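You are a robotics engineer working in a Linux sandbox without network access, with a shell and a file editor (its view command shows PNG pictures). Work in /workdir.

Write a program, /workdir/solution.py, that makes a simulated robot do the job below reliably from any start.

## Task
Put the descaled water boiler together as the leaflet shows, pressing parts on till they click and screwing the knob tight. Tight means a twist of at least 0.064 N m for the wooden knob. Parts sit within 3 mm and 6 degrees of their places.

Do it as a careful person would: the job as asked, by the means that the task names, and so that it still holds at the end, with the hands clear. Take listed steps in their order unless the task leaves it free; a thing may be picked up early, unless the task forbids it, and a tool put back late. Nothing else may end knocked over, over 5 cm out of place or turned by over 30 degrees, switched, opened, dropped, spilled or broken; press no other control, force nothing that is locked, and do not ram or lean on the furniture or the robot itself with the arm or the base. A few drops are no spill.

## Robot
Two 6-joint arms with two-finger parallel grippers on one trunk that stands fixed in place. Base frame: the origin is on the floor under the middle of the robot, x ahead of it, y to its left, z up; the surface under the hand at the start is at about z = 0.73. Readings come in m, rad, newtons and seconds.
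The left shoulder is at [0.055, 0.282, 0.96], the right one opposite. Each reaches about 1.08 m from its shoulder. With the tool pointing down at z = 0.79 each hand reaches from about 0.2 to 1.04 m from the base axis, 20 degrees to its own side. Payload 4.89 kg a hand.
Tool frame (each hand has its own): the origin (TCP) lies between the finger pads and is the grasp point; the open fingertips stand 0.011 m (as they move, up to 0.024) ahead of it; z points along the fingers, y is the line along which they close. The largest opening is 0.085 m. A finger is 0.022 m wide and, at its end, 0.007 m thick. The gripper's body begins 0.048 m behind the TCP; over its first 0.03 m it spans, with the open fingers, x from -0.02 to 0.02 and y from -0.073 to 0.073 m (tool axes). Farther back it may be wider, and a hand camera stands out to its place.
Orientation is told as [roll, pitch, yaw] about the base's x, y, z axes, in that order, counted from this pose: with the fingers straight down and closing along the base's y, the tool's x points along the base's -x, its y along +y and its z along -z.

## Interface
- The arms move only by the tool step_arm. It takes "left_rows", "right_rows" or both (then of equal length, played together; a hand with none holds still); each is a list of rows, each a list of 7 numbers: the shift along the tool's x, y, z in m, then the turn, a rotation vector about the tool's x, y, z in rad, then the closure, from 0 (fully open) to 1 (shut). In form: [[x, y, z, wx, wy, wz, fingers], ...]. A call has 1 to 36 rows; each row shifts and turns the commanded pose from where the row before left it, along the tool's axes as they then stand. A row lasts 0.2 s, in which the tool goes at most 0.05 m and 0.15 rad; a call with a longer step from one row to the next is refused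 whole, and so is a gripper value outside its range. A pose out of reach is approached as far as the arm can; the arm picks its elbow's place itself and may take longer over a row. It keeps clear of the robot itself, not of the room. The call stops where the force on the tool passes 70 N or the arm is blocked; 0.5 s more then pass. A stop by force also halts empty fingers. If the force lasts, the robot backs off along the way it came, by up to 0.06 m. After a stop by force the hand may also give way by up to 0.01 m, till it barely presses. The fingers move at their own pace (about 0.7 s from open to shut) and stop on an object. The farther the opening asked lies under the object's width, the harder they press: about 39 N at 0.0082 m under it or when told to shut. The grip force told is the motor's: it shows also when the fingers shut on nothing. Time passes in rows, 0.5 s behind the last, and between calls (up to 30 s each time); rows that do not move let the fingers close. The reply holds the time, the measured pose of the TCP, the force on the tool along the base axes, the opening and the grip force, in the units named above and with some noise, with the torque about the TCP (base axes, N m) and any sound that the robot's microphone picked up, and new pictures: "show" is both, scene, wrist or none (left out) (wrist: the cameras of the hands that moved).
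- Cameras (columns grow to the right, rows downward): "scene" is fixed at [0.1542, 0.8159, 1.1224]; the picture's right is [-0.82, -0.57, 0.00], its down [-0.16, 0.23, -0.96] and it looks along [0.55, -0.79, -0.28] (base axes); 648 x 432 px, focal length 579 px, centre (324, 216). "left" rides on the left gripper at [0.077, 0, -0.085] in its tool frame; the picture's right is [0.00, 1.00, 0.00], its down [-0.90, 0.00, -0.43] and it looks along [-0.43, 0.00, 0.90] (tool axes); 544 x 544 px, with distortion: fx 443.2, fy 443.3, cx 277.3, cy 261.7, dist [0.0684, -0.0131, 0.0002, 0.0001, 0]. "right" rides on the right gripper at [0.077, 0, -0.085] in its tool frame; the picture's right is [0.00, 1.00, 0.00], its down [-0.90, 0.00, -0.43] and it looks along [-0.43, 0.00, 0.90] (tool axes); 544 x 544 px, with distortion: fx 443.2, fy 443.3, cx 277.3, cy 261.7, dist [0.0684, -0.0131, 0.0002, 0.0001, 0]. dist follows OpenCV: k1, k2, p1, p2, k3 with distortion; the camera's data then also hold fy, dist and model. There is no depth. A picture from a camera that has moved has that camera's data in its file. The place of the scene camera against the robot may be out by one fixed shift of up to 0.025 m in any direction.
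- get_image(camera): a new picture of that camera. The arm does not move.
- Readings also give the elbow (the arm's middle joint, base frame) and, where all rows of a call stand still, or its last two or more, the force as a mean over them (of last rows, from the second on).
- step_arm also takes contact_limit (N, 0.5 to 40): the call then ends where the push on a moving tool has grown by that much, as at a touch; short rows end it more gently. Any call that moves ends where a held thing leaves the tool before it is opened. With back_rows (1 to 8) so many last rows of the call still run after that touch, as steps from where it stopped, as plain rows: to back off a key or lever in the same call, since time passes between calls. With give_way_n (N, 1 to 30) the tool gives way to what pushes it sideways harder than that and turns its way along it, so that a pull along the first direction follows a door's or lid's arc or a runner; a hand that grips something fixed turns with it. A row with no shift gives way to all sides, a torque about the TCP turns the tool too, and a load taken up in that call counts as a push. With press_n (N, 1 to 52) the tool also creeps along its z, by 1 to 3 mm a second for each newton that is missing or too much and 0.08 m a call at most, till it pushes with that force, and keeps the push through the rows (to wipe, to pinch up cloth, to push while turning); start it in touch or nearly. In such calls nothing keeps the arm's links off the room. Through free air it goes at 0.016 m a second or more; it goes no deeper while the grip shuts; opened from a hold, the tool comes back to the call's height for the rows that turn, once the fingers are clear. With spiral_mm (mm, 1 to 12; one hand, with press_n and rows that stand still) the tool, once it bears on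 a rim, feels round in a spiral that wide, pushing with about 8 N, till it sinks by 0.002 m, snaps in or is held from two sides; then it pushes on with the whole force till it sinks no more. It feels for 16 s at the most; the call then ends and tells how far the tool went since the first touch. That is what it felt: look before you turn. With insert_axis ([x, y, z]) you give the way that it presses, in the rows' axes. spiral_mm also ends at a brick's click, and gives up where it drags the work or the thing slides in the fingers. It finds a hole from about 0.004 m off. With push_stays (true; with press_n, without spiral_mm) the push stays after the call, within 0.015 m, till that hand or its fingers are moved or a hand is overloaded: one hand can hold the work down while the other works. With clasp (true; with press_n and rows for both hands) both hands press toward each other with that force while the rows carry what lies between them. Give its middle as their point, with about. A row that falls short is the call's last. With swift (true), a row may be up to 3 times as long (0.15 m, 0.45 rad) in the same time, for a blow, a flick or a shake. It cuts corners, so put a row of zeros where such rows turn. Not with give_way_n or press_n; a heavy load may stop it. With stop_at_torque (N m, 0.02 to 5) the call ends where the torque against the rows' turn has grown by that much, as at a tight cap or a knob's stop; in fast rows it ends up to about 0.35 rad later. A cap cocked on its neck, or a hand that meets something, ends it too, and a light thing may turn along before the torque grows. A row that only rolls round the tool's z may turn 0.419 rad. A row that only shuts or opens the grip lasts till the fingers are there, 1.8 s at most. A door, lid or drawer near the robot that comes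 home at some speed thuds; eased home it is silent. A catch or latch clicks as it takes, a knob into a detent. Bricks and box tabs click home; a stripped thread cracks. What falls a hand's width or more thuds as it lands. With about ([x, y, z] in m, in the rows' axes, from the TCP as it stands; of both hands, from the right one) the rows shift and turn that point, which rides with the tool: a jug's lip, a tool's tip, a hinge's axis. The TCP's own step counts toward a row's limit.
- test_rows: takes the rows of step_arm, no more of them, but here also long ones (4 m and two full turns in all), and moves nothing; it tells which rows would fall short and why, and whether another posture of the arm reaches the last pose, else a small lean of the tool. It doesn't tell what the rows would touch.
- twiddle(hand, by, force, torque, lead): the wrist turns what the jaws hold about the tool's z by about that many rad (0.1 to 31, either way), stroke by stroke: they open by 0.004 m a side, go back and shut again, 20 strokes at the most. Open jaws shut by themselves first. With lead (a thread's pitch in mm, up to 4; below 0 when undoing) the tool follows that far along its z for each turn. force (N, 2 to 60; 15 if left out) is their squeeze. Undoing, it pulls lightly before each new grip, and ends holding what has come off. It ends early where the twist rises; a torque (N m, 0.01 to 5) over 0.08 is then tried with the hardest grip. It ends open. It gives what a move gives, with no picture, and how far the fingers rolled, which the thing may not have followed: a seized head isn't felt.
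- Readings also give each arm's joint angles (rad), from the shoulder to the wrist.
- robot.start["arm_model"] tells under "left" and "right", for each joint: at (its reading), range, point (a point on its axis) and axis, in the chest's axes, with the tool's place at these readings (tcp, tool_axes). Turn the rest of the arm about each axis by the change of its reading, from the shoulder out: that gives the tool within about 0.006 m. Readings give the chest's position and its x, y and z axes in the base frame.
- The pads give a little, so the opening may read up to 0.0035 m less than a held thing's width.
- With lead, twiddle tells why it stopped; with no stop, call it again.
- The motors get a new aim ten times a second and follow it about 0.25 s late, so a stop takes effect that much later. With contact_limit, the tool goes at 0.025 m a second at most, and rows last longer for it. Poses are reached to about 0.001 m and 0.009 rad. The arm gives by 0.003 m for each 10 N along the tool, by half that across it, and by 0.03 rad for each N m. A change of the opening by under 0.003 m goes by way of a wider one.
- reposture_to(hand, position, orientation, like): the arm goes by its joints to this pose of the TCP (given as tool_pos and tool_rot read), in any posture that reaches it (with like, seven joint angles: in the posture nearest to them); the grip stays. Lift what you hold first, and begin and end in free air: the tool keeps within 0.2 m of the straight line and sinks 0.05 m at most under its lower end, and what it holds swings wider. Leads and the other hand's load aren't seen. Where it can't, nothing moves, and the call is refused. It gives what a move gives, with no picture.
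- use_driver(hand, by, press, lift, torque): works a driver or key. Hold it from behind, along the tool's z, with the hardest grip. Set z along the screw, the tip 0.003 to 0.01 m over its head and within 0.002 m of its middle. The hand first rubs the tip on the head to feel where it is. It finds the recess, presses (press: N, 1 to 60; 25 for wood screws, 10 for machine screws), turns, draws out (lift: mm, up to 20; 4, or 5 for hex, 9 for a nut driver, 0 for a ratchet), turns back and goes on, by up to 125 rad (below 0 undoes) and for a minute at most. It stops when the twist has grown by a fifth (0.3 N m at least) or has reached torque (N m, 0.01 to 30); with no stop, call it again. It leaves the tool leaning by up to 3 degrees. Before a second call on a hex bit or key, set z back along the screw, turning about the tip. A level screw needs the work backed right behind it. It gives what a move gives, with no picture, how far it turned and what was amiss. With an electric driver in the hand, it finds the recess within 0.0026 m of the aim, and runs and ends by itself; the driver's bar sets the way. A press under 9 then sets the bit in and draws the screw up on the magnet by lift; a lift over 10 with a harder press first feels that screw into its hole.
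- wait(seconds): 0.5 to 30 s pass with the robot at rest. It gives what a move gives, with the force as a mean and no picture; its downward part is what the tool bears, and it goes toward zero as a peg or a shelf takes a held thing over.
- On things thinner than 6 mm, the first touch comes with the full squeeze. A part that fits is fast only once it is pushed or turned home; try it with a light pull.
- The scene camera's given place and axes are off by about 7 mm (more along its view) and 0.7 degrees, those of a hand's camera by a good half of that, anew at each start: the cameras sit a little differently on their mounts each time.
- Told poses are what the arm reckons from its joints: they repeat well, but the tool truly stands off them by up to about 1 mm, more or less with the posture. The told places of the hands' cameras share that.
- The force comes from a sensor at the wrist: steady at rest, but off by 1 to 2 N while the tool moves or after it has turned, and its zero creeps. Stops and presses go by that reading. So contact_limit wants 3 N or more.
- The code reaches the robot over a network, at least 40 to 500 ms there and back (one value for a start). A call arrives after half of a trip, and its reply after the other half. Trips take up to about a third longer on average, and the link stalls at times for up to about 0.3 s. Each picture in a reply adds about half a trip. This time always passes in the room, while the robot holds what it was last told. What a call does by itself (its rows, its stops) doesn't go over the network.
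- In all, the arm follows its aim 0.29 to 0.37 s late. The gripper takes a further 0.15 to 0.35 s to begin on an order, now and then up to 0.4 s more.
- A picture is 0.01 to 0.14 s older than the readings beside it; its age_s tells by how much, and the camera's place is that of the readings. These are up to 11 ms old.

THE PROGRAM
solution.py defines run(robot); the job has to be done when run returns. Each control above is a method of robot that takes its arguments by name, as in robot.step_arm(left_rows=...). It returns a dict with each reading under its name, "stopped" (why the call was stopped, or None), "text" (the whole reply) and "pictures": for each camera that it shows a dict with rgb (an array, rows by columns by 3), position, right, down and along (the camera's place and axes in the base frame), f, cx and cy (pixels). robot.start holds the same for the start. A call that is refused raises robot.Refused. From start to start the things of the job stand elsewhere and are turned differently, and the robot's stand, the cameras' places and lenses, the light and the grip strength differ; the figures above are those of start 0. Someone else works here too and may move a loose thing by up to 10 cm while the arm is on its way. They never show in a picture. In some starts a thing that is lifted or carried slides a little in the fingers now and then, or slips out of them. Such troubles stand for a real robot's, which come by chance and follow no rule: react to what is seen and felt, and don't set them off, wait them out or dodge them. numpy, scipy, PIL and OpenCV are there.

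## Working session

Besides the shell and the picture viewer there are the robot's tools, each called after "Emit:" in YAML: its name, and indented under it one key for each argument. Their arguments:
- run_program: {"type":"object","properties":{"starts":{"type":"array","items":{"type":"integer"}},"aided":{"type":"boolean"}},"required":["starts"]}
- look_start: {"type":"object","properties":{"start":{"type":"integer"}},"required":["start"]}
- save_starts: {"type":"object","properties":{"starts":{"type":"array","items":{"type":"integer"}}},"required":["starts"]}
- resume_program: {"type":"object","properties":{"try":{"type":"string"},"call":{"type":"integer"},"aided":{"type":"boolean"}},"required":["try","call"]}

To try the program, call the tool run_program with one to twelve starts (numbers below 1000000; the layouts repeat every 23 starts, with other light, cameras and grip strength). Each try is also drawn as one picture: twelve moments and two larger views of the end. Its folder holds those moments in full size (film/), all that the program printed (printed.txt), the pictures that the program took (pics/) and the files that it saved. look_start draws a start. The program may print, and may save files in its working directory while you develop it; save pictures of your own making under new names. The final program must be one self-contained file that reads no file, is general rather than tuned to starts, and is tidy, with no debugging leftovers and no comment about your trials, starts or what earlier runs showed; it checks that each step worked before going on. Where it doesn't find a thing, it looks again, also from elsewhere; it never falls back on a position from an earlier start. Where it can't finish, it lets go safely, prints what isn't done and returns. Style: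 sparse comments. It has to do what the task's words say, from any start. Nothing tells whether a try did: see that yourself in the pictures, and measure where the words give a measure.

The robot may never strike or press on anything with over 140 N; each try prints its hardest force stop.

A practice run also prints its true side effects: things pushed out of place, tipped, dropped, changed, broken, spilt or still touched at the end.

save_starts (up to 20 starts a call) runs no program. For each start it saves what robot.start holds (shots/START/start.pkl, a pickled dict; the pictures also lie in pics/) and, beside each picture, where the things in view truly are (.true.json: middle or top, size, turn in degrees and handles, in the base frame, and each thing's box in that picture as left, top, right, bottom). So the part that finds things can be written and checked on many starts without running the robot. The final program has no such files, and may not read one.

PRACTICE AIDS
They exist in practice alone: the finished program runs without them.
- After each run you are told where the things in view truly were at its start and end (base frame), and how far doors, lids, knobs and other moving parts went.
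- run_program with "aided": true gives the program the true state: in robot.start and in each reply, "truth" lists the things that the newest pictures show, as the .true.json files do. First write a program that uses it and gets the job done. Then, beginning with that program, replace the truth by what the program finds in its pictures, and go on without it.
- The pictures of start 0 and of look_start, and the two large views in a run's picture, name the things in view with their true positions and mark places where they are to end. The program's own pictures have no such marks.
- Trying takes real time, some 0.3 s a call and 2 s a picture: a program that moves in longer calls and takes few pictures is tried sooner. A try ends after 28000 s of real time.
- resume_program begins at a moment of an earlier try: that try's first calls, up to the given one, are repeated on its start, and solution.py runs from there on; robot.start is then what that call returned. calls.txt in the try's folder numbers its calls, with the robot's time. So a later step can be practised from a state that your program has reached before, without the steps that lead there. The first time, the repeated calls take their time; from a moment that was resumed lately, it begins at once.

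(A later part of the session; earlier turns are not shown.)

```bash
cd /workdir && wc -l src/*.py dev/*.py && cat build.sh res.sh && cat src/a_base.py src/j_job.py
```

```text
    97 src/a_base.py
   172 src/b_shape.py
   138 src/c_parts.py
   131 src/d_view.py
   234 src/e_fit.py
   138 src/f_hand.py
    87 src/g_room.py
   125 src/h_grip.py
   226 src/i_bench.py
   364 src/j_job.py
    15 dev/e1.py
    10 dev/e10.py
    29 dev/e2.py
    49 dev/e3.py
    18 dev/e4.py
    21 dev/e5.py
    31 dev/e6.py
    18 dev/e7.py
    12 dev/e8.py
    16 dev/e9.py
    59 dev/lib0.py
    78 dev/lib1.py
    63 dev/rec.py
  2131 total
#!/bin/bash
cd /workdir; cat src/*.py "$@" > solution.py
#!/bin/bash
# res.sh RUN START CALL experiment.py : builds a solution that goes on from a marked state
cd /workdir; f=$(ls $(printf "runs/%03d_start%s/state_%03d_" $1 $2 $3)*.pk | head -1); echo $f
python3 -c "
import sys,base64,zlib
print('STATE =', repr(base64.b64encode(zlib.compress(open('$f','rb').read())).decode())); print('_calls[0] =', $3)" > /tmp/state.py
./build.sh dev/rec.py /tmp/state.py $4
"""Puts the water boiler together: filter, steam tube, handle, switch cover, lamp lens, lid, knob."""
import contextlib
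import functools
import itertools

import cv2
import numpy as np
from scipy import ndimage
from scipy.spatial import ConvexHull, cKDTree
from scipy.spatial.transform import Rotation

MM = 1e-3
DEG = np.pi / 180
X, Y, Z = np.eye(3)
DOWN = np.diag([-1.0, 1.0, -1.0])
TABLE = 0.73
BOARD_TOP = TABLE + 8 * MM
WIDE = 0.085


class Trouble(Exception):
    """A step did not work out; it can be tried again."""


class Lost(Exception):
    """The job cannot be finished."""


# ---------------------------------------------------------------- poses

def unit(v):
    v = np.asarray(v, float)
    return v / np.maximum(np.linalg.norm(v, axis=-1, keepdims=True), 1e-12)


def norm(v):
    return np.linalg.norm(v, axis=-1)


def wrap(a):
    return (a + np.pi) % (2 * np.pi) - np.pi


def rot(vec):
    return cv2.Rodrigues(np.asarray(vec, float))[0]


def rotvec(R):
    return Rotation.from_matrix(R[:3, :3]).as_rotvec()


def pose(p=(0, 0, 0), R=None):
    T = np.eye(4)
    T[:3, 3] = p
    if R is not None:
        T[:3, :3] = R
    return T


def inv(T):
    return pose(-T[:3, :3].T @ T[:3, 3], T[:3, :3].T)


def apply(T, pts):
    return np.asarray(pts, float) @ T[:3, :3].T + T[:3, 3]


def shifted(T, d):
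    return pose(T[:3, 3] + d, T[:3, :3])


def turned(T, vec, about):
    R = rot(vec)
    return pose(R @ (T[:3, 3] - about) + about, R @ T[:3, :3])


def frame(z, y):
    z = unit(z)
    y = unit(y - z * np.dot(y, z))
    return np.column_stack([np.cross(y, z), y, z])


def swing(a, b):
    """The shortest turn that takes direction a to b, as a rotation vector."""
    a, b = unit(a), unit(b)
    axis = np.cross(a, b)
    if norm(axis) < 1e-9 and a @ b < 0:
        return np.pi * unit(np.cross(a, X if abs(a[0]) < 0.9 else Y))
    return unit(axis) * np.arctan2(norm(axis), a @ b)


def heading(v):
    return np.arctan2(v[1], v[0])


def level(a):
    return np.array([np.cos(a), np.sin(a), 0.0])


# ---------------------------------------------------------------- the job

HOPS = [r * MM * level(2 * np.pi * i / n) for r, n in ((0, 1), (1.2, 6), (2.4, 10)) for i in range(n)]
TIGHT = 0.095


class Job(Bench):
    def snapped(self):
        return any("snap" in hand.sounds for hand in self.hands)

    def awkwardness(self, body, ground):
        """How unhandy this place of the body is for the parts that are still to go on."""
        handle = apply(body, HANDLE.shape.corners)
        outline = apply(body, self.whole(BULK).corners)
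        cost = 12 * ground.intrusion(handle)
        for kind, T in self.loose.items():
            bulk = np.vstack([outline, handle]) if KINDS.index(kind) > KINDS.index(HANDLE) else outline
            cost += 80 * max(0.045 - outside(bulk, apply(T, kind.shape.corners)).min(), 0)
            if kind is HANDLE:
                up = np.sign(T[2, 1]) * Y
                tools = [pose((0.128, 0.013 * up[1], 0.09), frame(-up - Z, -up[1] * X))]
            else:
                top = apply(kind.seat, kind.press) + 0.01 * Z
                tools = [pose(top, rot(Z * a) @ DOWN) for a in (0, np.pi)]
            cost += min(6, *(strain(hand.arm, body @ tool, ground) + 1.5 * (hand is not self.handiest(T[:3, 3]))
                             for hand in self.hands for tool in tools))
        return cost

    def arrange(self, effort):
        """Slides and turns the body to a handier place if that gains more than the effort."""
        ground = Ground(self.boards + self.parts(), self.far)
        limit = self.awkwardness(self.body, ground) - effort
        note('awkward', round(limit + effort, 2))  #DEV
        if limit < 1:
            return False
        pts = skin([piece / MM for piece in self.whole(BULK).pieces if piece[:, 2].min() < 0.11], 7) + 3 * MM * Z
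        shifts = [0 * Z] + [r * level(a) for r in (0.04, 0.09) for a in np.arange(2, 7) * np.pi / 4]
        ways = []
        for shift, turn in itertools.product(shifts, np.arange(-6, 7) * np.pi / 6):
            way = [shifted(self.body, t * shift) @ pose(R=rot(Z * t * turn)) for t in np.linspace(0, 1, 25)]
            if outside(self.table, way[-1][:3, 3]) < -0.1 and all(ground.room(apply(T, pts), ground.near) > 0 for T in way[2:]):
                cost = self.awkwardness(way[-1], ground) + 0.2 * abs(turn) + 6 * norm(shift)
                if cost < limit:
                    ways.append((-cost, (cost, way)))
        if LID in self.fitted:
            width, holds = 0.0278, [pose(0.176 * Z, rot(Z * a) @ DOWN) for a in np.arange(8) * np.pi / 4]
        else:
            width, holds = 0.004, [pose(0.0525 * level(a * DEG) + 0.149 * Z, frame(-Z, s * level(a * DEG)))
                                   for a in (-100, -65, 65, 100) for s in (-1, 1)]
        moves = []
        for (cost, way), hand, hold in itertools.product(best(ways, 6), self.hands, holds):
            tools = np.array(way) @ hold
            cost += max(strain(hand.arm, tool, ground) for tool in tools[::6])
            if cost < np.inf and abs(np.diff(hand.arm.joints(tools)[:, 5])).max() < 1:
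                moves.append((-cost, (hand, tools, way[-1])))
        for hand, tools, goal in best(moves):
            note('arrange', hand.side, show(self.body), show(goal), round(self.awkwardness(goal, ground), 2))  #DEV
            self.shift_body(hand, tools, width, goal)
        return bool(moves)

    def shift_body(self, hand, tools, width, goal):
        hand.opening, before = width + 0.02, self.body
        self.go(hand, shifted(tools[0], 0.07 * Z))
        if not self.track_body([hand.look()]) or norm((self.body - before)[:3, 3]) > 5 * MM:
            self.see_body(hand)
            raise Trouble("the body has moved")
        tools = self.body @ inv(before) @ tools
        if hand.move(shifted(tools[0], 0.03 * Z), tools[0], contact_limit=5):
            raise Trouble("the fingers met something at the body")
        hand.fingers(0)
        if not hand.move(*(shifted(tool, 0.01 * Z) for tool in tools), step=0.005, turn=0.08, contact_limit=12):
            hand.move(tools[-1], step=0.003)
        moved = hand.T @ inv(tools[0]) @ self.body
        self.body = pose((*moved[:2, 3], TABLE), rot(Z * heading(moved[:3, 0])))
        self.release(hand, Z, 0.02)
        self.see_body(hand)

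    def plan(self, kind):
        ground, T = self.ground(kind), self.loose[kind]
        plan = direct_plan(kind, T, self.hands, ground, self.body)
        note('direct', kind.name, round(plan.cost, 2))  #DEV
        if plan.cost > 3:
            detour = detour_plan(kind, T, self.hands, ground, self.body, ground.open_spots(self.area))
            note('detour', round(detour.cost, 2), detour.hand and show(detour.goal))  #DEV
            plan = min(plan, detour, key=lambda p: p.cost)
        note('plan', plan.hand and (plan.hand.side, (plan.grip.hold[:3, 3] / MM).round(1), plan.grip.hold[:3, 2].round(2), plan.grip.tool[:3, 2].round(2), plan.grip.tool[:3, 0].round(2)))  #DEV
        return plan

    def pick(self, kind, hand, grip, score):
        hand.opening = grip.width + PLAY
        self.go(hand, shifted(grip.tool, 0.03 * Z))
        view = hand.look()
        T = refine(kind.shape, grip.part, [view], (3, 3, 0.01, 0.01, 0.01, 0.01 if kind.round else 1.5), (8, 5, 3, 2))
        note('hover', view.name, round(support(kind.shape, T, [view], self.boiler()), 2), ((T - grip.part)[:2, 3] / MM).round(1))  #DEV
        keep([view], kind.shape, T)  #DEV
        if support(kind.shape, T, [view], self.boiler()) < 0.5 * score:
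            raise Trouble(f"the {kind.name} has moved")
        tool = T @ grip.hold
        hand.move(shifted(tool, 0.025 * Z), tool, contact_limit=5)
        if hand.T[2, 3] - tool[2, 3] > 2.5 * MM:
            raise Trouble(f"the fingers met something at the {kind.name}")
        hand.fingers(0)
        if abs(hand.gap - grip.width) > 3.5 * MM:
            raise Trouble(f"the fingers missed the {kind.name}")
        off = inv(hand.T) @ tool
        hand.load = Load(kind, pose(off[:3, 3] * (1, 0, 1), rot(rotvec(off) * Y)) @ inv(grip.hold), grip.width, T)
        del self.loose[kind]
        hand.move(shifted(hand.aim, 0.035 * Z), step=0.012)

    def in_hand(self, hand, view):
        """Measures how the part sits in the fingers, where it may have slid."""
        (shape, before), = hand.carried()
        at = hand.T @ pose((0, 0, finger_tip(hand.gap) - 8 * MM))
        T = refine(shape, before, [view], (1, 0.3, 0.4, 0.2, 0.7, 0.3), (6, 4, 3, 2), self.boiler(), at)
        D = inv(at) @ T @ inv(before) @ at  #DEV
        note('in hand', view.name, round(support(shape, T, [view], self.boiler()), 2), (D[:3, 3] / MM).round(1), (rotvec(D) / DEG).round(1), against_truth(hand.load.kind, T))  #DEV
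        keep([view], shape, T)  #DEV
        hand.load.held = inv(hand.T) @ T

    def from_aside(self, hand, view):
        """Measures the held part in the other hand's picture, which shows its lean better."""
        (shape, before), = hand.carried()
        view.screens += [(Shape(plain=finger_blocks(hand.gap) + palm_blocks()), hand.T), (shape, before)]
        at = hand.T @ pose((0, 0, finger_tip(hand.gap) - 8 * MM))
        fits = [refine(shape, turned(before, a * DEG * at[:3, 1], at[:3, 3]), [view], (1, 1, 1, 0.3, 3, 0.3),
                       (5, 3, 2, 1.5), self.boiler(), at) for a in range(-6, 7, 3)]
        T, = best([(support(shape, T, [view], self.boiler()), T) for T in fits])
        D = inv(at) @ T @ inv(before) @ at  #DEV
        note('aside', view.name, round(support(shape, T, [view], self.boiler()), 2), (D[:3, 3] / MM).round(1), (rotvec(D) / DEG).round(1), against_truth(hand.load.kind, T))  #DEV
        keep([view], shape, T)  #DEV
        hand.load.held = inv(hand.T) @ T

    def release(self, hand, away, play=PLAY):
        hand.load = None
        hand.fingers(hand.gap + play)
        hand.move(shifted(hand.aim, 0.035 * away), step=0.012)

    def put_down(self, hand, goal):
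        load = hand.load
        self.go(hand, shifted(goal @ inv(load.held), 0.02 * Z))
        with contextlib.suppress(Trouble):
            self.in_hand(hand, hand.look())
        tool = goal @ inv(load.held)
        hand.move(shifted(tool, 0.012 * Z))
        hand.move(shifted(tool, -0.003 * Z), step=1.2 * MM, contact_limit=3)
        self.loose[load.kind] = goal
        self.release(hand, Z)

    def present(self, hand, seat):
        """Brings the part to just above its place, checking the body and the grip on the way."""
        load, kind = hand.load, hand.load.kind
        high, low = max(0.155 - apply(seat, kind.shape.corners)[:, 2].min(), kind.entry + 0.03), kind.entry + 4 * MM

        def tool(aside, up):
            T = self.body @ shifted(seat, (aside, 0, up)) @ inv(load.held)
            if not hand.arm.reaches(T) or stop_short(kind, seat @ inv(load.held), load.width) > kind.slack + 2 * MM:
                raise Trouble(f"the {kind.name} cannot go on as it is held")
            return T

        def look(watcher, enough):
            view = watcher.look()
            (self.in_hand if watcher is hand else self.from_aside)(hand, view)
            return self.track_body([view], enough)

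        for _ in range(3):
            watcher = hand
            self.go(hand, tool(kind.aside, high))
            if kind is HANDLE:
                self.in_hand(hand, hand.look())
                there = not hand.move(tool(kind.aside, high), tool(kind.aside, low), contact_limit=4)
                watcher = self.onlooker(hand) if there else hand
                there = there and look(watcher, 0.2 if watcher is hand else 0.4)
            else:
                there = look(hand, 0.42)
            if there and not hand.move(tool(kind.aside, low), tool(0, low), contact_limit=4) and look(watcher, 0.2):
                return
            self.withdraw(hand)
            self.look_round()
        raise Trouble(f"the {kind.name} cannot be brought to its place")

    def withdraw(self, hand):
        """Takes the held part up and off the boiler."""
        kind = hand.load.kind
        self.park(self.other(hand))
        aside, off, up = (inv(self.body @ kind.seat) @ hand.T @ hand.load.held)[:3, 3]
        if np.hypot(aside, off) < 0.04:
            clear = shifted(hand.aim, max(kind.entry + 5 * MM - up, 0) * Z)
            hand.move(clear, shifted(clear, max(kind.aside - aside, 0) * self.body[:3, 0]), step=0.006)

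    def insert(self, hand, seat):
        """Feels for the opening in small hops, which do not drag the boiler, and lets the part in."""
        load, kind = hand.load, hand.load.kind
        tool = self.body @ seat @ inv(load.held)
        short = max(stop_short(kind, seat @ inv(load.held), load.width), MM)
        clear, inside = kind.entry + 2.5 * MM, max(kind.entry - 8 * MM, kind.entry / 2, short + MM)

        def height():
            return hand.T[2, 3] - tool[2, 3]

        def hop(aside):
            hand.move(shifted(hand.aim, (tool[2, 3] + clear - hand.aim[2, 3]) * Z), shifted(tool, aside + clear * Z), step=2 * MM)
            hand.move(shifted(tool, aside + short * Z), step=0.8 * MM, contact_limit=3 if kind is KNOB else 5)
            note('probe', (aside[:2] / MM).round(1), ((hand.T - tool)[:3, 3] / MM).round(1), 'short', round(short / MM, 1), hand.sounds)  #DEV
            return height()

        felt = []
        for aside in HOPS:
            felt.append(hop(aside))
            if self.catch_thread(hand) if kind is KNOB else height() < inside:
                return True
            if kind is not KNOB and np.ptp(felt) > 1.2 * MM:
                if felt[-1] > min(felt) and hop(HOPS[np.argmin(felt)]) < inside:
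                    return True
                hand.move(hand.aim, press_n=6, spiral_mm=2, insert_axis=(-hand.aim[2, :3]).tolist())
                note('spiral', ((hand.T - tool)[:3, 3] / MM).round(1), hand.sounds)  #DEV
                return height() < inside
        return False

    def push(self, kind, hand, home):
        """Presses down, harder each time, till the part is in; the tool is then at about the height home."""
        for force in (8, 20, 38):
            if self.snapped() or hand.T[2, 3] < home - 3 * MM:
                break
            hand.move(shifted(hand.aim, (home - hand.aim[2, 3] - (2 + 0.5 * force) * MM) * Z), step=1.2 * MM, contact_limit=force)
            note('push', force, round((hand.T[2, 3] - home) / MM, 1), hand.sounds)  #DEV
            if kind is FILTER and hand.stopped and abs(hand.T[2, 3] - home) < 1.5 * MM:
                return True
        return self.snapped()

    def press(self, kind):
        """Presses a part that stands in its place home with the shut fingertips."""
        ground, top = self.ground(), apply(kind.seat, kind.press) + finger_tip(0) * Z
        hand, tool = min(((hand, pose(top, rot(Z * a) @ DOWN)) for hand in self.hands for a in (0, np.pi)),
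                         key=lambda way: strain(way[0].arm, self.body @ way[1], ground) + norm((way[0].T - self.body)[:3, 3]))
        self.loose[kind] = shifted(self.body @ kind.seat, kind.entry * Z)
        hand.opening = 0.04
        self.go(hand, shifted(self.body @ tool, (kind.entry + 0.025) * Z))
        view = hand.look()
        view.screens.append((kind.shape, self.body @ kind.seat))
        if not self.track_body([view], 0.4):
            self.look_round()
            raise Trouble("the body has moved")
        T = refine(kind.shape, self.body @ kind.seat, [view], (0.2, 0.2, 5, 0.5, 0.5, 0.5), (12, 8, 5, 3, 2), self.boiler())  #DEV
        note('sits', view.name, round(support(kind.shape, T, [view], self.boiler()), 2), ((inv(self.body @ kind.seat) @ T)[:3, 3] / MM).round(1))  #DEV
        keep([view], kind.shape, T, self.boiler())  #DEV
        tool = self.body @ tool
        hand.fingers(0)
        hand.move(shifted(tool, (kind.entry + 5 * MM) * Z), shifted(tool, 5 * MM * Z), contact_limit=4)
        done = self.push(kind, hand, tool[2, 3])
        hand.move(shifted(tool, 0.04 * Z))
        return done

    def catch_thread(self, hand):
        """Turns the knob under a light push, then tries with a light pull whether the thread has taken it."""
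        turn = min(hand.arm.high[5] - hand.arm.flip[1] * hand.arm.joints(hand.T)[5], 2)
        hand.move(hand.aim @ pose(R=rot(Z * turn)), press_n=4)
        start = hand.T
        hand.move(shifted(start, 2.5 * MM * Z), step=0.6 * MM)
        note('thread', turn, hand.force, (hand.T - start)[:3, 3] / MM)  #DEV
        rise = hand.T[2, 3] - start[2, 3]
        hand.move(start)
        return rise < 1.5 * MM

    def twist(self, hand):
        """Turns the knob a little further and gives the twist that this takes."""
        hand.fingers(0)
        held = []
        for _ in range(3):
            hand.move(hand.aim @ pose(R=rot(Z * 0.025)), turn=0.025)
            held.append(hand.torque[2])
        free = []
        for _ in range(3):
            hand.fingers(0.04)
            free.append(hand.torque[2])
        note('twist', held, free, hand.sounds)  #DEV
        return np.mean(held) - np.mean(free)

    def screw(self, hand):
        hand.load, rolled = None, 0
        hand.fingers(0.04)
        while rolled < 70:
            hand.move(shifted(hand.aim, (TABLE + 0.172 + finger_tip(0.03) - hand.aim[2, 3]) * Z), contact_limit=4)
            hand.read(reply := self.robot.twiddle(hand=hand.side, by=12.5, lead=0.9, force=15, torque=0.08))
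            note('twiddle', (hand.T[:3, 3] - self.body[:3, 3]) / MM, hand.stopped, hand.reply.get('fingers rolled'), hand.sounds)  #DEV
            hand.aim, rolled = hand.T, rolled + max(abs(reply["fingers rolled"]), 3)
            if "nothing" in hand.stopped:
                break
            for _ in range(8 if hand.stopped else 0):
                twist = self.twist(hand)
                if twist > TIGHT:
                    return True
                if twist < 0.03:
                    break
        return False

    def put_on(self, hand, seat):
        load, kind = hand.load, hand.load.kind
        for again in (True, False):
            self.present(hand, seat)
            for each in self.hands:
                each.sounds = ""
            if self.insert(hand, seat):
                break
            if not again:
                raise Trouble(f"the {kind.name} does not go in")
            self.withdraw(hand)
        tool, done = seat @ inv(load.held), False
        if kind is KNOB:
            done = self.screw(hand)
        elif kind in (TUBE, LID) and stop_short(kind, tool, load.width) < 0:
            done = self.push(kind, hand, (self.body @ tool)[2, 3])
        self.release(hand, -hand.T[:3, 2])
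        if not (done or kind is not KNOB and (self.snapped() or self.press(kind))):
            raise Lost(f"the {kind.name} did not go home")
        self.loose.pop(kind, None)
        self.fitted.append(kind)

    def attempt(self, kind):
        score = self.see_part(kind)
        plan = self.plan(kind)
        if plan.cost > 4 and self.arrange(1 if plan.hand is None else 2):
            return
        if plan.hand is None:
            raise Trouble(f"there is no way to take the {kind.name}")
        self.pick(kind, plan.hand, plan.grip, score)
        (self.put_on if plan.direct else self.put_down)(plan.hand, plan.goal)

    def back_off(self):
        """Lays down what is held and lifts the hands."""
        for hand in self.hands:
            if hand.load:
                with contextlib.suppress(Trouble):
                    self.withdraw(hand)
                    self.put_down(hand, hand.load.origin)
            if hand.T[2, 3] < 0.95 or hand.load:
                self.release(hand, Z)

    def persist(self, step, done, tries):
        for _ in range(tries):
            try:
                step()
                if done():
                    return
            except (Trouble, self.robot.Refused) as trouble:
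                print(f"trying again: {trouble}")
                note('TROUBLE', trouble)  #DEV
                self.back_off()
        raise Lost("too many tries")


def run(robot):
    job = Job(robot)
    try:
        job.persist(job.first_look, lambda: True, 3)
        job.persist(lambda: job.arrange(2), lambda: True, 3)
        for kind in KINDS:
            job.persist(lambda: job.attempt(kind), lambda: kind in job.fitted, 8)
    except Lost as reason:
        print(f"giving up: {reason}")
        note('LOST', reason)  #DEV
    job.park(*job.hands)
    verdict(job)  #DEV
```

```bash
cd /workdir && cat src/e_fit.py
```

```text
# ---------------------------------------------------------------- fitting shapes to pictures

UNITS = np.repeat([MM, DEG], 3)
FLAT = (10, 10, 0.01, 0.01, 0.01, 10)
LEVEL = (5, 5, 2, 0.01, 0.01, 10)
LOOSE = (5, 5, 2, 4, 4, 10)


def edge_terms(view, shape, T, reach, others=()):
    """World points on the shape's edges, pixels per metre across them, their offsets and how clear they are."""
    pts, uv, normals = view.edges_of(shape, T, others)
    world = apply(T, pts)
    rate = ((view.project(world + 0.1 * MM * np.eye(3)[:, None]) - uv) * normals).sum(-1).T / (0.1 * MM)
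    return (world, rate, *view.find_edges(uv, normals, reach))


def leverage(world, rate, at):
    return np.hstack([rate @ at[:3, :3], np.cross(world - at[:3, 3], rate) @ at[:3, :3]]) * UNITS


def nudge(x):
    return pose(x[:3] * MM, rot(x[3:] * DEG))


def robust_step(J, offsets, clear, reach, spread, gone):
    prior, x = 1 / np.array(spread, float) ** 2, np.zeros(len(gone))
    for scale in (0.6, 0.4, 0.3):
        w = clear / (1 + ((offsets - J @ x) / (scale * reach)) ** 2)
        x = np.linalg.solve(J.T @ (J * w[:, None]) + np.diag(prior), J.T @ (w * offsets) - prior * gone)
    return x


def refine(shape, T, views, spread, reaches=(5, 3, 2, 1.5), others=(), at=None):
    """The pose near T that fits the edges best; spread (mm, degrees) is how free it is along and about the axes of at."""
    at = pose(apply(T, shape.middle)) if at is None else at
    gone = np.zeros(6)
    for reach in reaches:
        world, rate, offsets, clear = map(np.concatenate, zip(*(edge_terms(v, shape, T, reach, others) for v in views)))
        x = robust_step(leverage(world, rate, at), offsets, clear / (1 + len(clear) / (80 * len(views))), reach, spread, gone)
        gone += x
        T = at @ nudge(x) @ inv(at) @ T
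    return T


def calibrate(views, body=None, reaches=(8, 5, 3, 2, 1.5)):
    """Fits the camera's mount to the finger pads and, along with its pose, to the body."""
    mount, gone = views[0].mount, np.r_[np.zeros(6), views[0].mount.offset[:3, 3] / MM, rotvec(views[0].mount.offset) / DEG]
    for reach in reaches:
        terms = []
        for view in views:
            view.screens = []
            world, rate, offsets, clear = edge_terms(view, pad_shape(view.gap), view.tool, reach)
            terms.append((np.hstack([np.zeros((len(world), 6)), -leverage(world, rate, view.T)]), offsets, clear))
            view.between_fingers(view.tool, view.gap)
            if body is not None:
                world, rate, offsets, clear = edge_terms(view, BODY, body, reach)
                terms.append((np.hstack([leverage(world, rate, body), -leverage(world, rate, view.T)]), offsets, clear))
        x = robust_step(*map(np.concatenate, zip(*terms)), reach, (10, 10, 0.2, 0.03, 0.03, 10, 2, 2, 2, 0.1, 0.1, 0.1), gone)
        gone += x
        mount.offset = mount.offset @ nudge(x[6:])
        body = None if body is None else body @ nudge(x[:6])
    return body


def support(shape, T, views, others=()):
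    """The share of the shape's edges that the pictures show."""
    _, _, offsets, clear = map(np.concatenate, zip(*(edge_terms(v, shape, T, 2, others) for v in views)))
    return (clear * np.exp(-(offsets / 1.3) ** 2)).sum() / (len(clear) + 10)


def scan(shape, T, views, span, step, others=(), axes=(X, Y)):
    """The best shift of a placed shape along two axes within span, and its score."""
    line = np.arange(-round(span / step), round(span / step) + 1) * step
    shifts = box(line, line, [0])[:, :2] @ np.array(axes)
    total, count = np.zeros(len(shifts)), 8
    for view in views:
        pts, _, normals = view.edges_of(shape, T, others)
        if len(pts):
            skip = len(pts) // 70 + 1
            world, normals = apply(T, pts[::skip]), normals[::skip]
            slack = int(np.clip(round(0.7 * step * view.focal[0] / norm(world[0] - view.eye)), 1, 8))
            uv = np.clip(np.rint(view.project(world + shifts[:, None])), 0, view.size - 1).astype(int)
            turn = np.rint(heading(normals.T) * 8 / np.pi).astype(int) % 8
            total += skip * view.ridges(slack)[turn, uv[..., 1], uv[..., 0]].sum(1) / 255
            count += skip * len(world)
    return total.max() / count, shifted(T, shifts[total.argmax()])


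def best(scored, n=1):
    return [item for _, item in sorted(scored, key=lambda pair: -pair[0])[:n]]


def find_mount(views):
    """Finds where the camera sits from the finger pads, which all its pictures show alike."""
    view = views[0]
    still = View({**view.picture, "rgb": np.median([v.rgb for v in views], 0)}, Mount())
    still.told, pads, axes = view.told, pad_shape(view.gap), view.told[:3, :3].T
    tries = [scan(pads, shifted(view.tool, depth * MM * axes[2]), [still], 0.015, 0.5 * MM, axes=axes[:2])
             for depth in range(-16, 17)]
    fits = [refine(pads, T, [still], (2, 2, 2, 0.3, 0.3, 0.3), at=view.told) for T in best(tries, 6)]
    T, = best([(support(pads, T, [still]), T) for T in fits])
    note('pads', round(support(pads, T, [still]), 2))  #DEV
    view.mount.offset = inv(view.told) @ view.tool @ inv(T) @ view.told
    calibrate(views, reaches=(3, 2, 1.5))


def resting(kind, down, yaw, xy, z):
    T = pose(R=rot(Z * yaw) @ rot(swing(down, -Z)))
    return shifted(T, [*(xy[:2] - apply(T, kind.shape.middle)[:2]), z - apply(T, kind.shape.corners)[:, 2].min()])


def identify(kind, xy, levels, views, span, others=()):
    """Tries every way the part can lie near xy; gives the best supported poses with their support."""
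    fits = []
    for down in kind.rests:
        turns = 1 if kind.round and abs(down[2]) > 0.99 else 36 if kind is HANDLE else 18
        tries = [scan(kind.shape, resting(kind, down, 2 * np.pi * i / turns, xy, z), views, span, max(2 * MM, span / 9), others)
                 for i in range(turns) for z in levels]
        for T in best(tries, 4):
            T = refine(kind.shape, T, views, FLAT, (8, 5, 4), others)
            for spread, doubt in ((LEVEL, 0), (LOOSE, 0.06)):
                fit = refine(kind.shape, T, views, spread, (6, 4, 3, 2, 1.5), others)
                fits.append((support(kind.shape, fit, views, others) - doubt, fit))
    return fits


# ---------------------------------------------------------------- finding things

def likeness(view, tint):
    """For each pixel, how well it matches a tint."""
    red, blue, leeway, lighter = tint
    rgb = cv2.blur(view.rgb, (3, 3))
    r, g, b = np.log(rgb.astype(np.float32) + 5).transpose(2, 0, 1)
    like = np.exp(-((r - g - red) ** 2 + (b - g - blue) ** 2) / leeway ** 2)
    if lighter > 0:
        like *= np.clip((b - np.log(cv2.medianBlur(rgb[..., 2], 151) + np.float32(5))) / 0.3, 0, 1)
    if lighter < 0:
        like *= np.clip((np.percentile(g, 75) - g - 0.6) / 0.5, 0, 1)
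    return like


def table_map(views, images, z, screens, step=3 * MM):
    """Points at height z and the mean of what the images show there (nan where unseen)."""
    pts = np.dstack(np.meshgrid(np.arange(0.25, 1.05, step), np.arange(-0.7, 0.7, step), z, indexing="ij"))
    total, count = np.zeros((2, *pts.shape[:2]))
    for view, image in zip(views, images):
        free = view.free.copy()
        for screen in screens:
            free[view.silhouette(*screen) > 0] = 0
        uv = view.project(pts)
        seen = view.shows(uv) & (sample(free, uv) > 0)
        total += sample(image, uv) * seen
        count += seen
    return pts, total / np.where(count > 0, count + 0.2, np.nan)


def peaks(pts, values, apart, count):
    top = (values == ndimage.maximum_filter(values, 2 * int(apart) + 1)) & (values > 0.015)
    return best(zip(values[top], pts[top]), count)


def outside(polygon, pts):
    """How far the points lie outside the convex hull of the polygon's corners, seen from above."""
    sides = ConvexHull(polygon[:, :2]).equations
    return (pts[..., :2] @ sides[:, :2].T + sides[:, 2]).max(-1)


def find_table(views):
    pts, like = table_map(views, [likeness(v, (0.09, -0.33, 0.2, 0)) for v in views], TABLE, (), 6 * MM)
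    patches, _ = ndimage.label(ndimage.binary_opening(like > 0.4, iterations=2))
    return pts[patches == np.bincount(patches[patches > 0]).argmax()]


def candidates(kind, views, z, screens, area, likely):
    """Spots of the part's colour and size within area, those near the likely region first."""
    pts, like = table_map(views, [likeness(v, kind.tint) for v in views], z, screens)
    like, cells = np.nan_to_num(like) * (outside(area, pts) < 0.005), kind.size / (3 * MM)
    blobs = ndimage.gaussian_filter(like, 0.35 * cells) - 1.3 * ndimage.gaussian_filter(like, 1.2 * cells)
    return peaks(pts, blobs * np.interp(outside(likely, pts), (0.03, 0.15), (1, 0.4)), cells, 8)


def colour_match(kind, T, views):
    shares = []
    for view in views:
        inside = view.silhouette(kind.shape, T) * view.free > 0
        shares.append(likeness(view, kind.tint)[inside].sum() / (inside.sum() + 1))
    return min(np.mean(shares) / 0.25, 1)


def seeing(views, point, screens, count=3):
    """The nearest views that show the point."""
    def shown(view):
        return view.shows(view.project(point), 15) and not any(
            shape.hides(apply(inv(T), [point]), apply(inv(T), view.eye))[0] for shape, T in (*screens, *view.screens))
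    return best([(-norm(v.eye - point), v) for v in views if shown(v)], count)


def find_boards(views, screens):
    bluish = [np.clip(2 * likeness(v, (-0.1, 0.02, 0.25, 0)), 0, 1) * 2 - 1 for v in views]
    pts, like = table_map(views, bluish, BOARD_TOP, screens, 5 * MM)
    like, grid = np.float32(np.nan_to_num(like)), box(*[np.arange(-44, 45) * 5] * 2, [0])
    yaws, scores = np.arange(-44, 45, 2) * DEG, []
    for yaw in yaws:
        outside = (abs(grid @ rot(Z * yaw))[:, :2] - (135, 145)).max(1).reshape(89, 89)
        kernel = -np.clip(outside / 4, -1, 1) * (abs(outside) < 20)
        scores.append(cv2.filter2D(like, -1, kernel / abs(kernel).sum()))
    spots = np.dstack([pts[..., :2], yaws[np.argmax(scores, 0)]])
    boards = []
    for x, y, yaw in peaks(spots, np.max(scores, 0), 50, 2):
        near = seeing(views, np.array([x, y, BOARD_TOP]), (), 4)
        T = refine(HANDLE_BOARD, pose((x, y, TABLE), rot(Z * yaw)), near, FLAT, (12, 8, 5, 3), screens)
        ways = [(shape, T @ pose(R=rot(Z * a))) for shape in (LID_BOARD, HANDLE_BOARD) for a in (0, np.pi)]
        boards += best([(support(*way, near, screens), way) for way in ways])
    return boards


def place_body(shape, T, views):
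    """Finds the body's turn about an axis near T's; gives its support and pose."""
    tries = [scan(shape, T @ pose(R=rot(Z * a * DEG)), views, 2 * MM, 2 * MM) for a in range(0, 360, 4)]
    fits = [refine(shape, T, views, FLAT) for T in best(tries, 3)]
    return max(((support(shape, T, views), T) for T in fits), key=lambda pair: pair[0])


def find_body(shape, views):
    """Looks all over the table for the boiler's round outline, then for its turn."""
    found = []
    for point in box(np.arange(0.44, 0.96, 0.08), np.arange(-0.28, 0.3, 0.08), [TABLE]):
        near = best([(-norm(v.project(point + 0.1 * Z) - v.size / 2), v) for v in views], 3)
        score, T = scan(ROUND, pose(point), near, 0.04, 4 * MM)
        found.append((score, (T, near)))
    fits = [place_body(shape, refine(ROUND, T, near, FLAT, (6, 4)), near) for T, near in best(found, 3)]
    return max(fits, key=lambda pair: pair[0])
```

```bash
cd /workdir && cat src/i_bench.py dev/rec.py
```

```text
# ---------------------------------------------------------------- what is where

class Bench:
    def __init__(self, robot):
        self.robot = robot
        self.hands = [Hand(robot, side) for side in ("left", "right")]
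        self.body = self.table = self.area = None
        self.boards, self.views, self.fitted = [], [], []
        self.loose = {}
        self.far = 0.7

    def whole(self, shape=BODY):
        return Group([(shape, pose())] + [(kind.shape, kind.seat) for kind in self.fitted])

    def boiler(self, shape=BODY):
        return [] if self.body is None else [(self.whole(shape), self.body)]

    def parts(self, without=None):
        return [(kind.shape, T) for kind, T in self.loose.items() if kind is not without]

    def ground(self, without=None):
        return Ground(self.boards + self.boiler(BULK) + self.parts(without), self.far)

    def level_at(self, point):
        on_board = any(outside(apply(T, shape.corners), point) < 0 for shape, T in self.boards)
        return BOARD_TOP if on_board else TABLE

    def levels_near(self, point):
        return {self.level_at(point + 0.012 * level(a)) for a in np.arange(8) * np.pi / 4}

    def handiest(self, point):
        return min(self.hands, key=lambda hand: norm(hand.arm.base - point))

    def other(self, hand):
        return self.hands[hand is self.hands[0]]

    def go(self, hand, goal, alone=True):
        if alone:
            self.park(self.other(hand))
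        if hand.move(*self.ground().path(hand.arm, hand.aim, goal, hand.bulk())):
            raise Trouble(f"the {hand.side} hand was stopped on its way")
        if norm((hand.T - goal)[:3, 3]) > 2 * MM:
            hand.move(goal, contact_limit=6)

    def park(self, *hands):
        for hand in sorted(hands, key=lambda hand: -hand.T[2, 3]):
            if norm((hand.T - hand.home)[:3, 3]) > 0.03:
                self.go(hand, hand.home, alone=False)

    def survey(self, shift=0.0):
        """Pictures of the whole table, both hands sweeping side by side."""
        self.views = []
        for (x, way), y in itertools.product(((0.72, 1), (0.56, -1), (0.4, 1)), (-0.21, 0, 0.21)):
            goals = [pose((x + shift, way * y + side, 1.08), DOWN) for side in (0.22, -0.22)]
            rows = {}
            for hand, goal in zip(self.hands, goals):
                hand.opening = 0 if hand.load else WIDE
                rows[hand.side + "_rows"] = hand.rows([goal])
            n = max(map(len, rows.values()))
            reply = self.robot.step_arm(**{name: r + [[0.0] * 6 + r[0][6:]] * (n - len(r)) for name, r in rows.items()})
            for hand, goal in zip(self.hands, goals):
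                hand.read(reply)
                hand.arrive(goal)
                self.views.append(hand.look())

    def take_stock(self):
        """Finds the boiler, the boards and the loose parts in the survey's pictures."""
        score, T = find_body(self.whole(), self.views)
        if score < 0.3:
            raise Trouble("the body is not to be seen")
        self.body = T
        self.boards = find_boards(self.views, self.boiler(BULK))
        note('boards', [show(T) for _, T in self.boards], 'body', round(score, 2), show(self.body))  #DEV
        if self.area is None:
            self.area = np.vstack([apply(T, shape.corners) for shape, T in self.boards])
            self.far = np.mean([T[0, 3] for _, T in self.boards]) + 0.13
        self.loose = {}
        taken = self.fitted + [hand.load.kind for hand in self.hands if hand.load]
        for kind in (FILTER, TUBE, LID, HANDLE, KNOB, LENS, COVER):
            if kind not in taken:
                self.spot(kind, self.views)

    def first_look(self):
        self.survey()
        for i in (0, 1):
            find_mount(self.views[i::2])
        self.table = find_table(self.views)
        self.take_stock()
        for hand in self.hands[::-1]:
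            self.body = calibrate(self.see_body(hand, 3), self.body)

    def look_round(self, shift=0.0):
        self.park(*self.hands)
        self.survey(shift)
        self.take_stock()

    def spot(self, kind, views, shun=()):
        """Looks for the part in the pictures and notes where it lies."""
        self.loose.pop(kind, None)
        screens = self.boiler(BULK) + self.parts()
        spots = candidates(kind, views, TABLE + 0.02, screens, self.table, self.area)
        if kind is TUBE:
            spots = [apply(T, PEG + 0.05 * Z) for shape, T in self.boards if shape is LID_BOARD] + spots
        top = 0.33
        for point in spots:
            near = seeing(views, point, self.boiler(BULK))
            if top > 0.55 or not near or any(norm((point - p)[:2]) < 0.02 for p in shun):
                continue
            span = 0.3 * np.ptp(kind.shape.corners, axis=0).max() + 0.008
            fits = identify(kind, point, [self.level_at(point)], near, span, self.boiler(BULK))
            score, T = max(fits, key=lambda fit: fit[0])
            score *= colour_match(kind, T, near) * (1 if len(near) > 1 else 0.85)
            note('spot', kind.name, point, round(score, 2), len(near))  #DEV
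            if score > top:
                top, self.loose[kind] = score, T

    def close_views(self, hand, point, rise, count):
        """Pictures of a point from several sides."""
        ground, pts = self.ground(), np.vstack(gripper_points(WIDE, WIDE))
        ahead, options, views = unit((point - hand.arm.base) * (1, 1, 0)), [], []
        roll, around = hand.arm.joints(hand.T)[5], apply(inv(self.body), point + ring(0, 0.015, 0, 1)[0])
        for lean, turn in itertools.product((0, 0.3, 0.6), np.arange(16) * np.pi / 8):
            R = rot(np.cross(ahead, Z) * lean) @ rot(Z * turn) @ DOWN
            T = pose(point - rise * R[:, 2], R)
            lift = max(0.03 - ground.room(apply(T, pts)), ground.intrusion(apply(T, pts)), 0)
            T = shifted(T, lift * Z)
            if hand.arm.reaches(np.array([T, shifted(T, 0.06 * Z)])).all():
                eye = (T @ hand.camera)[:3, 3]
                hidden = point[2] < TABLE + 0.1 and self.whole().hides(around, apply(inv(self.body), eye)).mean() > 0.3
                options.append((3 * lean + 8 * lift + 3 * hidden + 0.15 * abs(hand.arm.joints(T)[5] - roll), T, eye))
        if not options:
            raise Trouble(f"the {hand.side} hand cannot get a view")
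        hand.opening = WIDE
        for _ in range(count):
            _, T, _ = min(options, key=lambda o: o[0] + 25 * sum(max(0.115 - norm(o[2] - v.eye), 0) for v in views))
            self.go(hand, T)
            views.append(hand.look())
        return views

    def onlooker(self, hand):
        """Brings the other hand to where its camera shows the top and the bottom of the part in this one."""
        other, ground, pts = self.other(hand), self.ground(), np.vstack(gripper_points(WIDE, WIDE))
        (shape, T), = hand.carried()
        point = (apply(T, shape.middle) + apply(self.body, BODY.middle)) / 2
        busy, options = arm_balls(hand.arm, hand.T), []
        leans = [0 * Z] + [lean * level(a) for lean in (0.3, 0.6) for a in np.arange(8) * np.pi / 4]
        for lean, turn, distance in itertools.product(leans, np.arange(12) * np.pi / 6, (0.29, 0.35, 0.42)):
            R = rot(lean) @ rot(Z * turn) @ DOWN
            ray = R @ other.camera[:3, :3] @ unit((0, -0.15, 1))
            tool = pose(point - distance * ray - R @ other.camera[:3, 3], R)
            if ground.room(apply(tool, pts)) > 0.03 and tool[2, 3] > TABLE + 0.18 and other.arm.reaches(tool):
                spare = clearance(arm_balls(other.arm, tool), busy)
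                cost = strain(other.arm, tool, ground) + 8 * distance + 3 * (ray @ T[:3, 1]) ** 2 + 30 * max(0.07 - spare, 0)
                if spare > 0.04 and cost < np.inf:
                    options.append((-cost, (cost, tool)))
        screens = Group([(Shape(plain=finger_blocks(hand.gap) + palm_blocks()), hand.T), (BULK, self.body)])
        ranked = []
        for cost, tool in best(options, 60):
            eye = (tool @ other.camera)[:3, 3]
            edges = shape.outline(apply(inv(T), eye))[0]
            heights = edges[~screens.hides(apply(T, edges), eye), 2] - shape.middle[2]
            ranked.append((-cost - sum(60 / (15 + (s * heights > 0.03).sum()) for s in (-1, 1)), tool))
        other.opening = WIDE
        for tool in best(ranked, 20):
            if all(clearance(arm_balls(other.arm, via), busy) > 0.02 for via in ground.path(other.arm, other.aim, tool, pts)):
                self.go(other, tool, alone=False)
                return other
        return hand

    def track_body(self, views, enough=0.42):
        """Updates the boiler's pose if it is still about where it was."""
        whole = self.whole()

        def fit(T):
            T = refine(whole, T, views, (2, 2, 0.01, 0.01, 0.01, 1.5), (8, 5, 3, 2, 1.5))
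            return support(whole, T, views), T

        score, T = fit(self.body)
        if score < 0.5:
            tries = [scan(whole, self.body @ pose(R=rot(Z * a * DEG)), views, 0.014, MM) for a in range(-24, 25, 3)]
            score, T = max([(score, T), *map(fit, best(tries, 2))], key=lambda pair: pair[0])
        note('body', views[0].name, round(score, 2), ((T - self.body)[:2, 3] / MM).round(1), round(rotvec(inv(self.body) @ T)[2] / DEG, 1))  #DEV
        keep(views, BODY, T)  #DEV
        if score > enough:
            self.body = T
        return score > enough

    def see_body(self, hand, count=2):
        for shift in (0.0, -0.05, None):
            views = self.close_views(hand, self.body[:3, 3] + 0.14 * Z, 0.11, count)
            if self.track_body(views):
                return views
            if shift is not None:
                self.look_round(shift)
        raise Trouble("the body is not to be seen")

    def inspect(self, kind, enough):
        """Measures from close by how the part lies; gives how well it shows, or 0 if it is not there."""
        point = apply(self.loose[kind], kind.shape.middle)
        views = self.close_views(self.handiest(point), point, 0.05 + 0.6 * np.ptp(kind.shape.corners, axis=0).max(), 2)
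        fits = identify(kind, point, self.levels_near(point), views, 0.008, self.boiler())
        score, T = max(fits, key=lambda fit: fit[0])
        note('close', kind.name, views[0].name, sorted({(round(a, 2), round(U[2, 2], 1)) for a, U in fits})[::-1][:4], round(colour_match(kind, T, views), 2), show(T), against_truth(kind, T))  #DEV
        keep(views, kind.shape, T)  #DEV
        if score * colour_match(kind, T, views) > enough:
            self.loose[kind] = T
            return score
        self.spot(kind, views)
        return 0

    def see_part(self, kind):
        """Finds the part, looking over the whole table again if it is not where it was."""
        for shift, enough in ((None, 0.48), (0.0, 0.46), (-0.05, 0.42), (0.04, 0.38)):
            if shift is not None:
                self.look_round(shift)
            shun = []
            while kind in self.loose and len(shun) < 3:
                shun.append(apply(self.loose[kind], kind.shape.middle))
                score = self.inspect(kind, enough)
                if score:
                    return score
                if kind not in self.loose and shift is not None:
                    self.spot(kind, self.views, shun)
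        raise Lost(f"the {kind.name} is not to be found")

import pickle, time
np.set_printoptions(precision=4, suppress=True, linewidth=200, legacy='1.25')
NM = dict(zip(KINDS, ['scale filter', 'steam tube', 'water boiler handle', 'switch cover', 'lamp lens', 'water boiler lid', 'wooden knob']))
_look = Hand.look
_n = [0]; _truth = {}; _t = [0.0]; _log = []; _kept = []
def look(self, picture=None):
    truth = None
    if picture is None:
        r = self.robot.get_image(camera=self.side); picture = r["pictures"][self.side]; truth = r.get('truth')
    _truth.update({t['name']: t for t in truth or []})
    v = _look(self, picture)
    d = dict(picture); d['rgb'] = cv2.imencode('.png', d['rgb'])[1]
    pickle.dump(dict(pic=d, side=self.side, tool=self.T, gap=self.gap, camera=self.camera, offset=self.mount.offset, truth=truth), open(f'v{_n[0]:03d}.pkl', 'wb'))
    v.name = _n[0]; _n[0] += 1
    return v
Hand.look = look
def note(*a):
    if not _log: _log.append(open('log.txt', 'w'))
    print(f'{_t[0]:.0f}', *a, file=_log[0], flush=True)
def show(T): return f"{T[:3,3]} {Rotation.from_matrix(T[:3,:3]).as_euler('ZYZ',degrees=True).round(1) if T[2,2] < 0.9999 else round(heading(T[:3,0]) / DEG, 1)}"
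def log_move(h, target, rows, options):
    _t[0] = h.reply['time_s']
    note('   mv', h.side[0], len(rows), options.get('contact_limit', ''), h.T[:3, 3], 'err', ((h.T - target)[:3, 3] / MM).round(1), round(1000 * norm(rotvec(inv(target) @ h.T))), 'F', h.force.round(0), 'gap', round(h.gap / MM, 1), h.stopped[11:75], h.reply.get('heard') or '')
def against_truth(kind, T):
    t = _truth.get(NM[kind])
    return '' if t is None else f"TRUTH {((apply(T, kind.shape.middle) - t['centre']) / MM).round(1)} tilt {np.arccos(np.clip(T[2, 2], -1, 1)) / DEG:.1f}/{t['tilt']}"
def keep(views, shape, T, others=()):
    name = next((k.name for k in KINDS if k.shape is shape), 'body')
    _kept.extend((v.name, name, T, v.mount.offset) for v in views)
    pickle.dump(_kept, open('kept.pk', 'wb'))
def verdict(job):
    print('fitted', len(job.fitted), 'pics', _n[0], 'cpu', round(time.process_time()))
def after(job, hand, kind):
    pass
import io, base64, zlib
_calls = [0]
class Counted:
    def __init__(self, robot): self._r = robot
    def __getattr__(self, name):
        a = getattr(self._r, name)
        if name in ('start', 'Refused'): return a
        def call(**kw):
            _calls[0] += 1
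            return a(**kw)
        return call
def _globals(): return {k: v for k, v in globals().items() if isinstance(v, (Kind, Shape)) or (isinstance(v, type) and v.__module__ == __name__)}
def mark(job, tag, *extra):
    ids = {id(v): k for k, v in _globals().items()}; ids[id(job.robot)] = 'robot'; ids[id(job.views)] = 'views'
    for h in job.hands: ids[id(h.reply)] = 'reply'
    with open(f'state_{_calls[0]:03d}_{tag}.pk', 'wb') as f:
        p = pickle.Pickler(f); p.persistent_id = lambda o: ids.get(id(o)); p.dump((job, extra))
def unmark(robot, text):
    g = dict(_globals(), robot=Counted(robot), views=[], reply=robot.start)
    u = pickle.Unpickler(io.BytesIO(zlib.decompress(base64.b64decode(text)))); u.persistent_load = g.__getitem__
    return u.load()
_run, _attempt, _insert = run, Job.attempt, Job.insert
def run(robot): _run(Counted(robot))
def attempt(self, kind):
    mark(self, 'attempt_' + kind.name.split()[-1], kind); return _attempt(self, kind)
def insert(self, hand, seat):
    mark(self, 'insert_' + hand.load.kind.name.split()[-1], hand, seat); return _insert(self, hand, seat)
Job.attempt, Job.insert = attempt, insert
```

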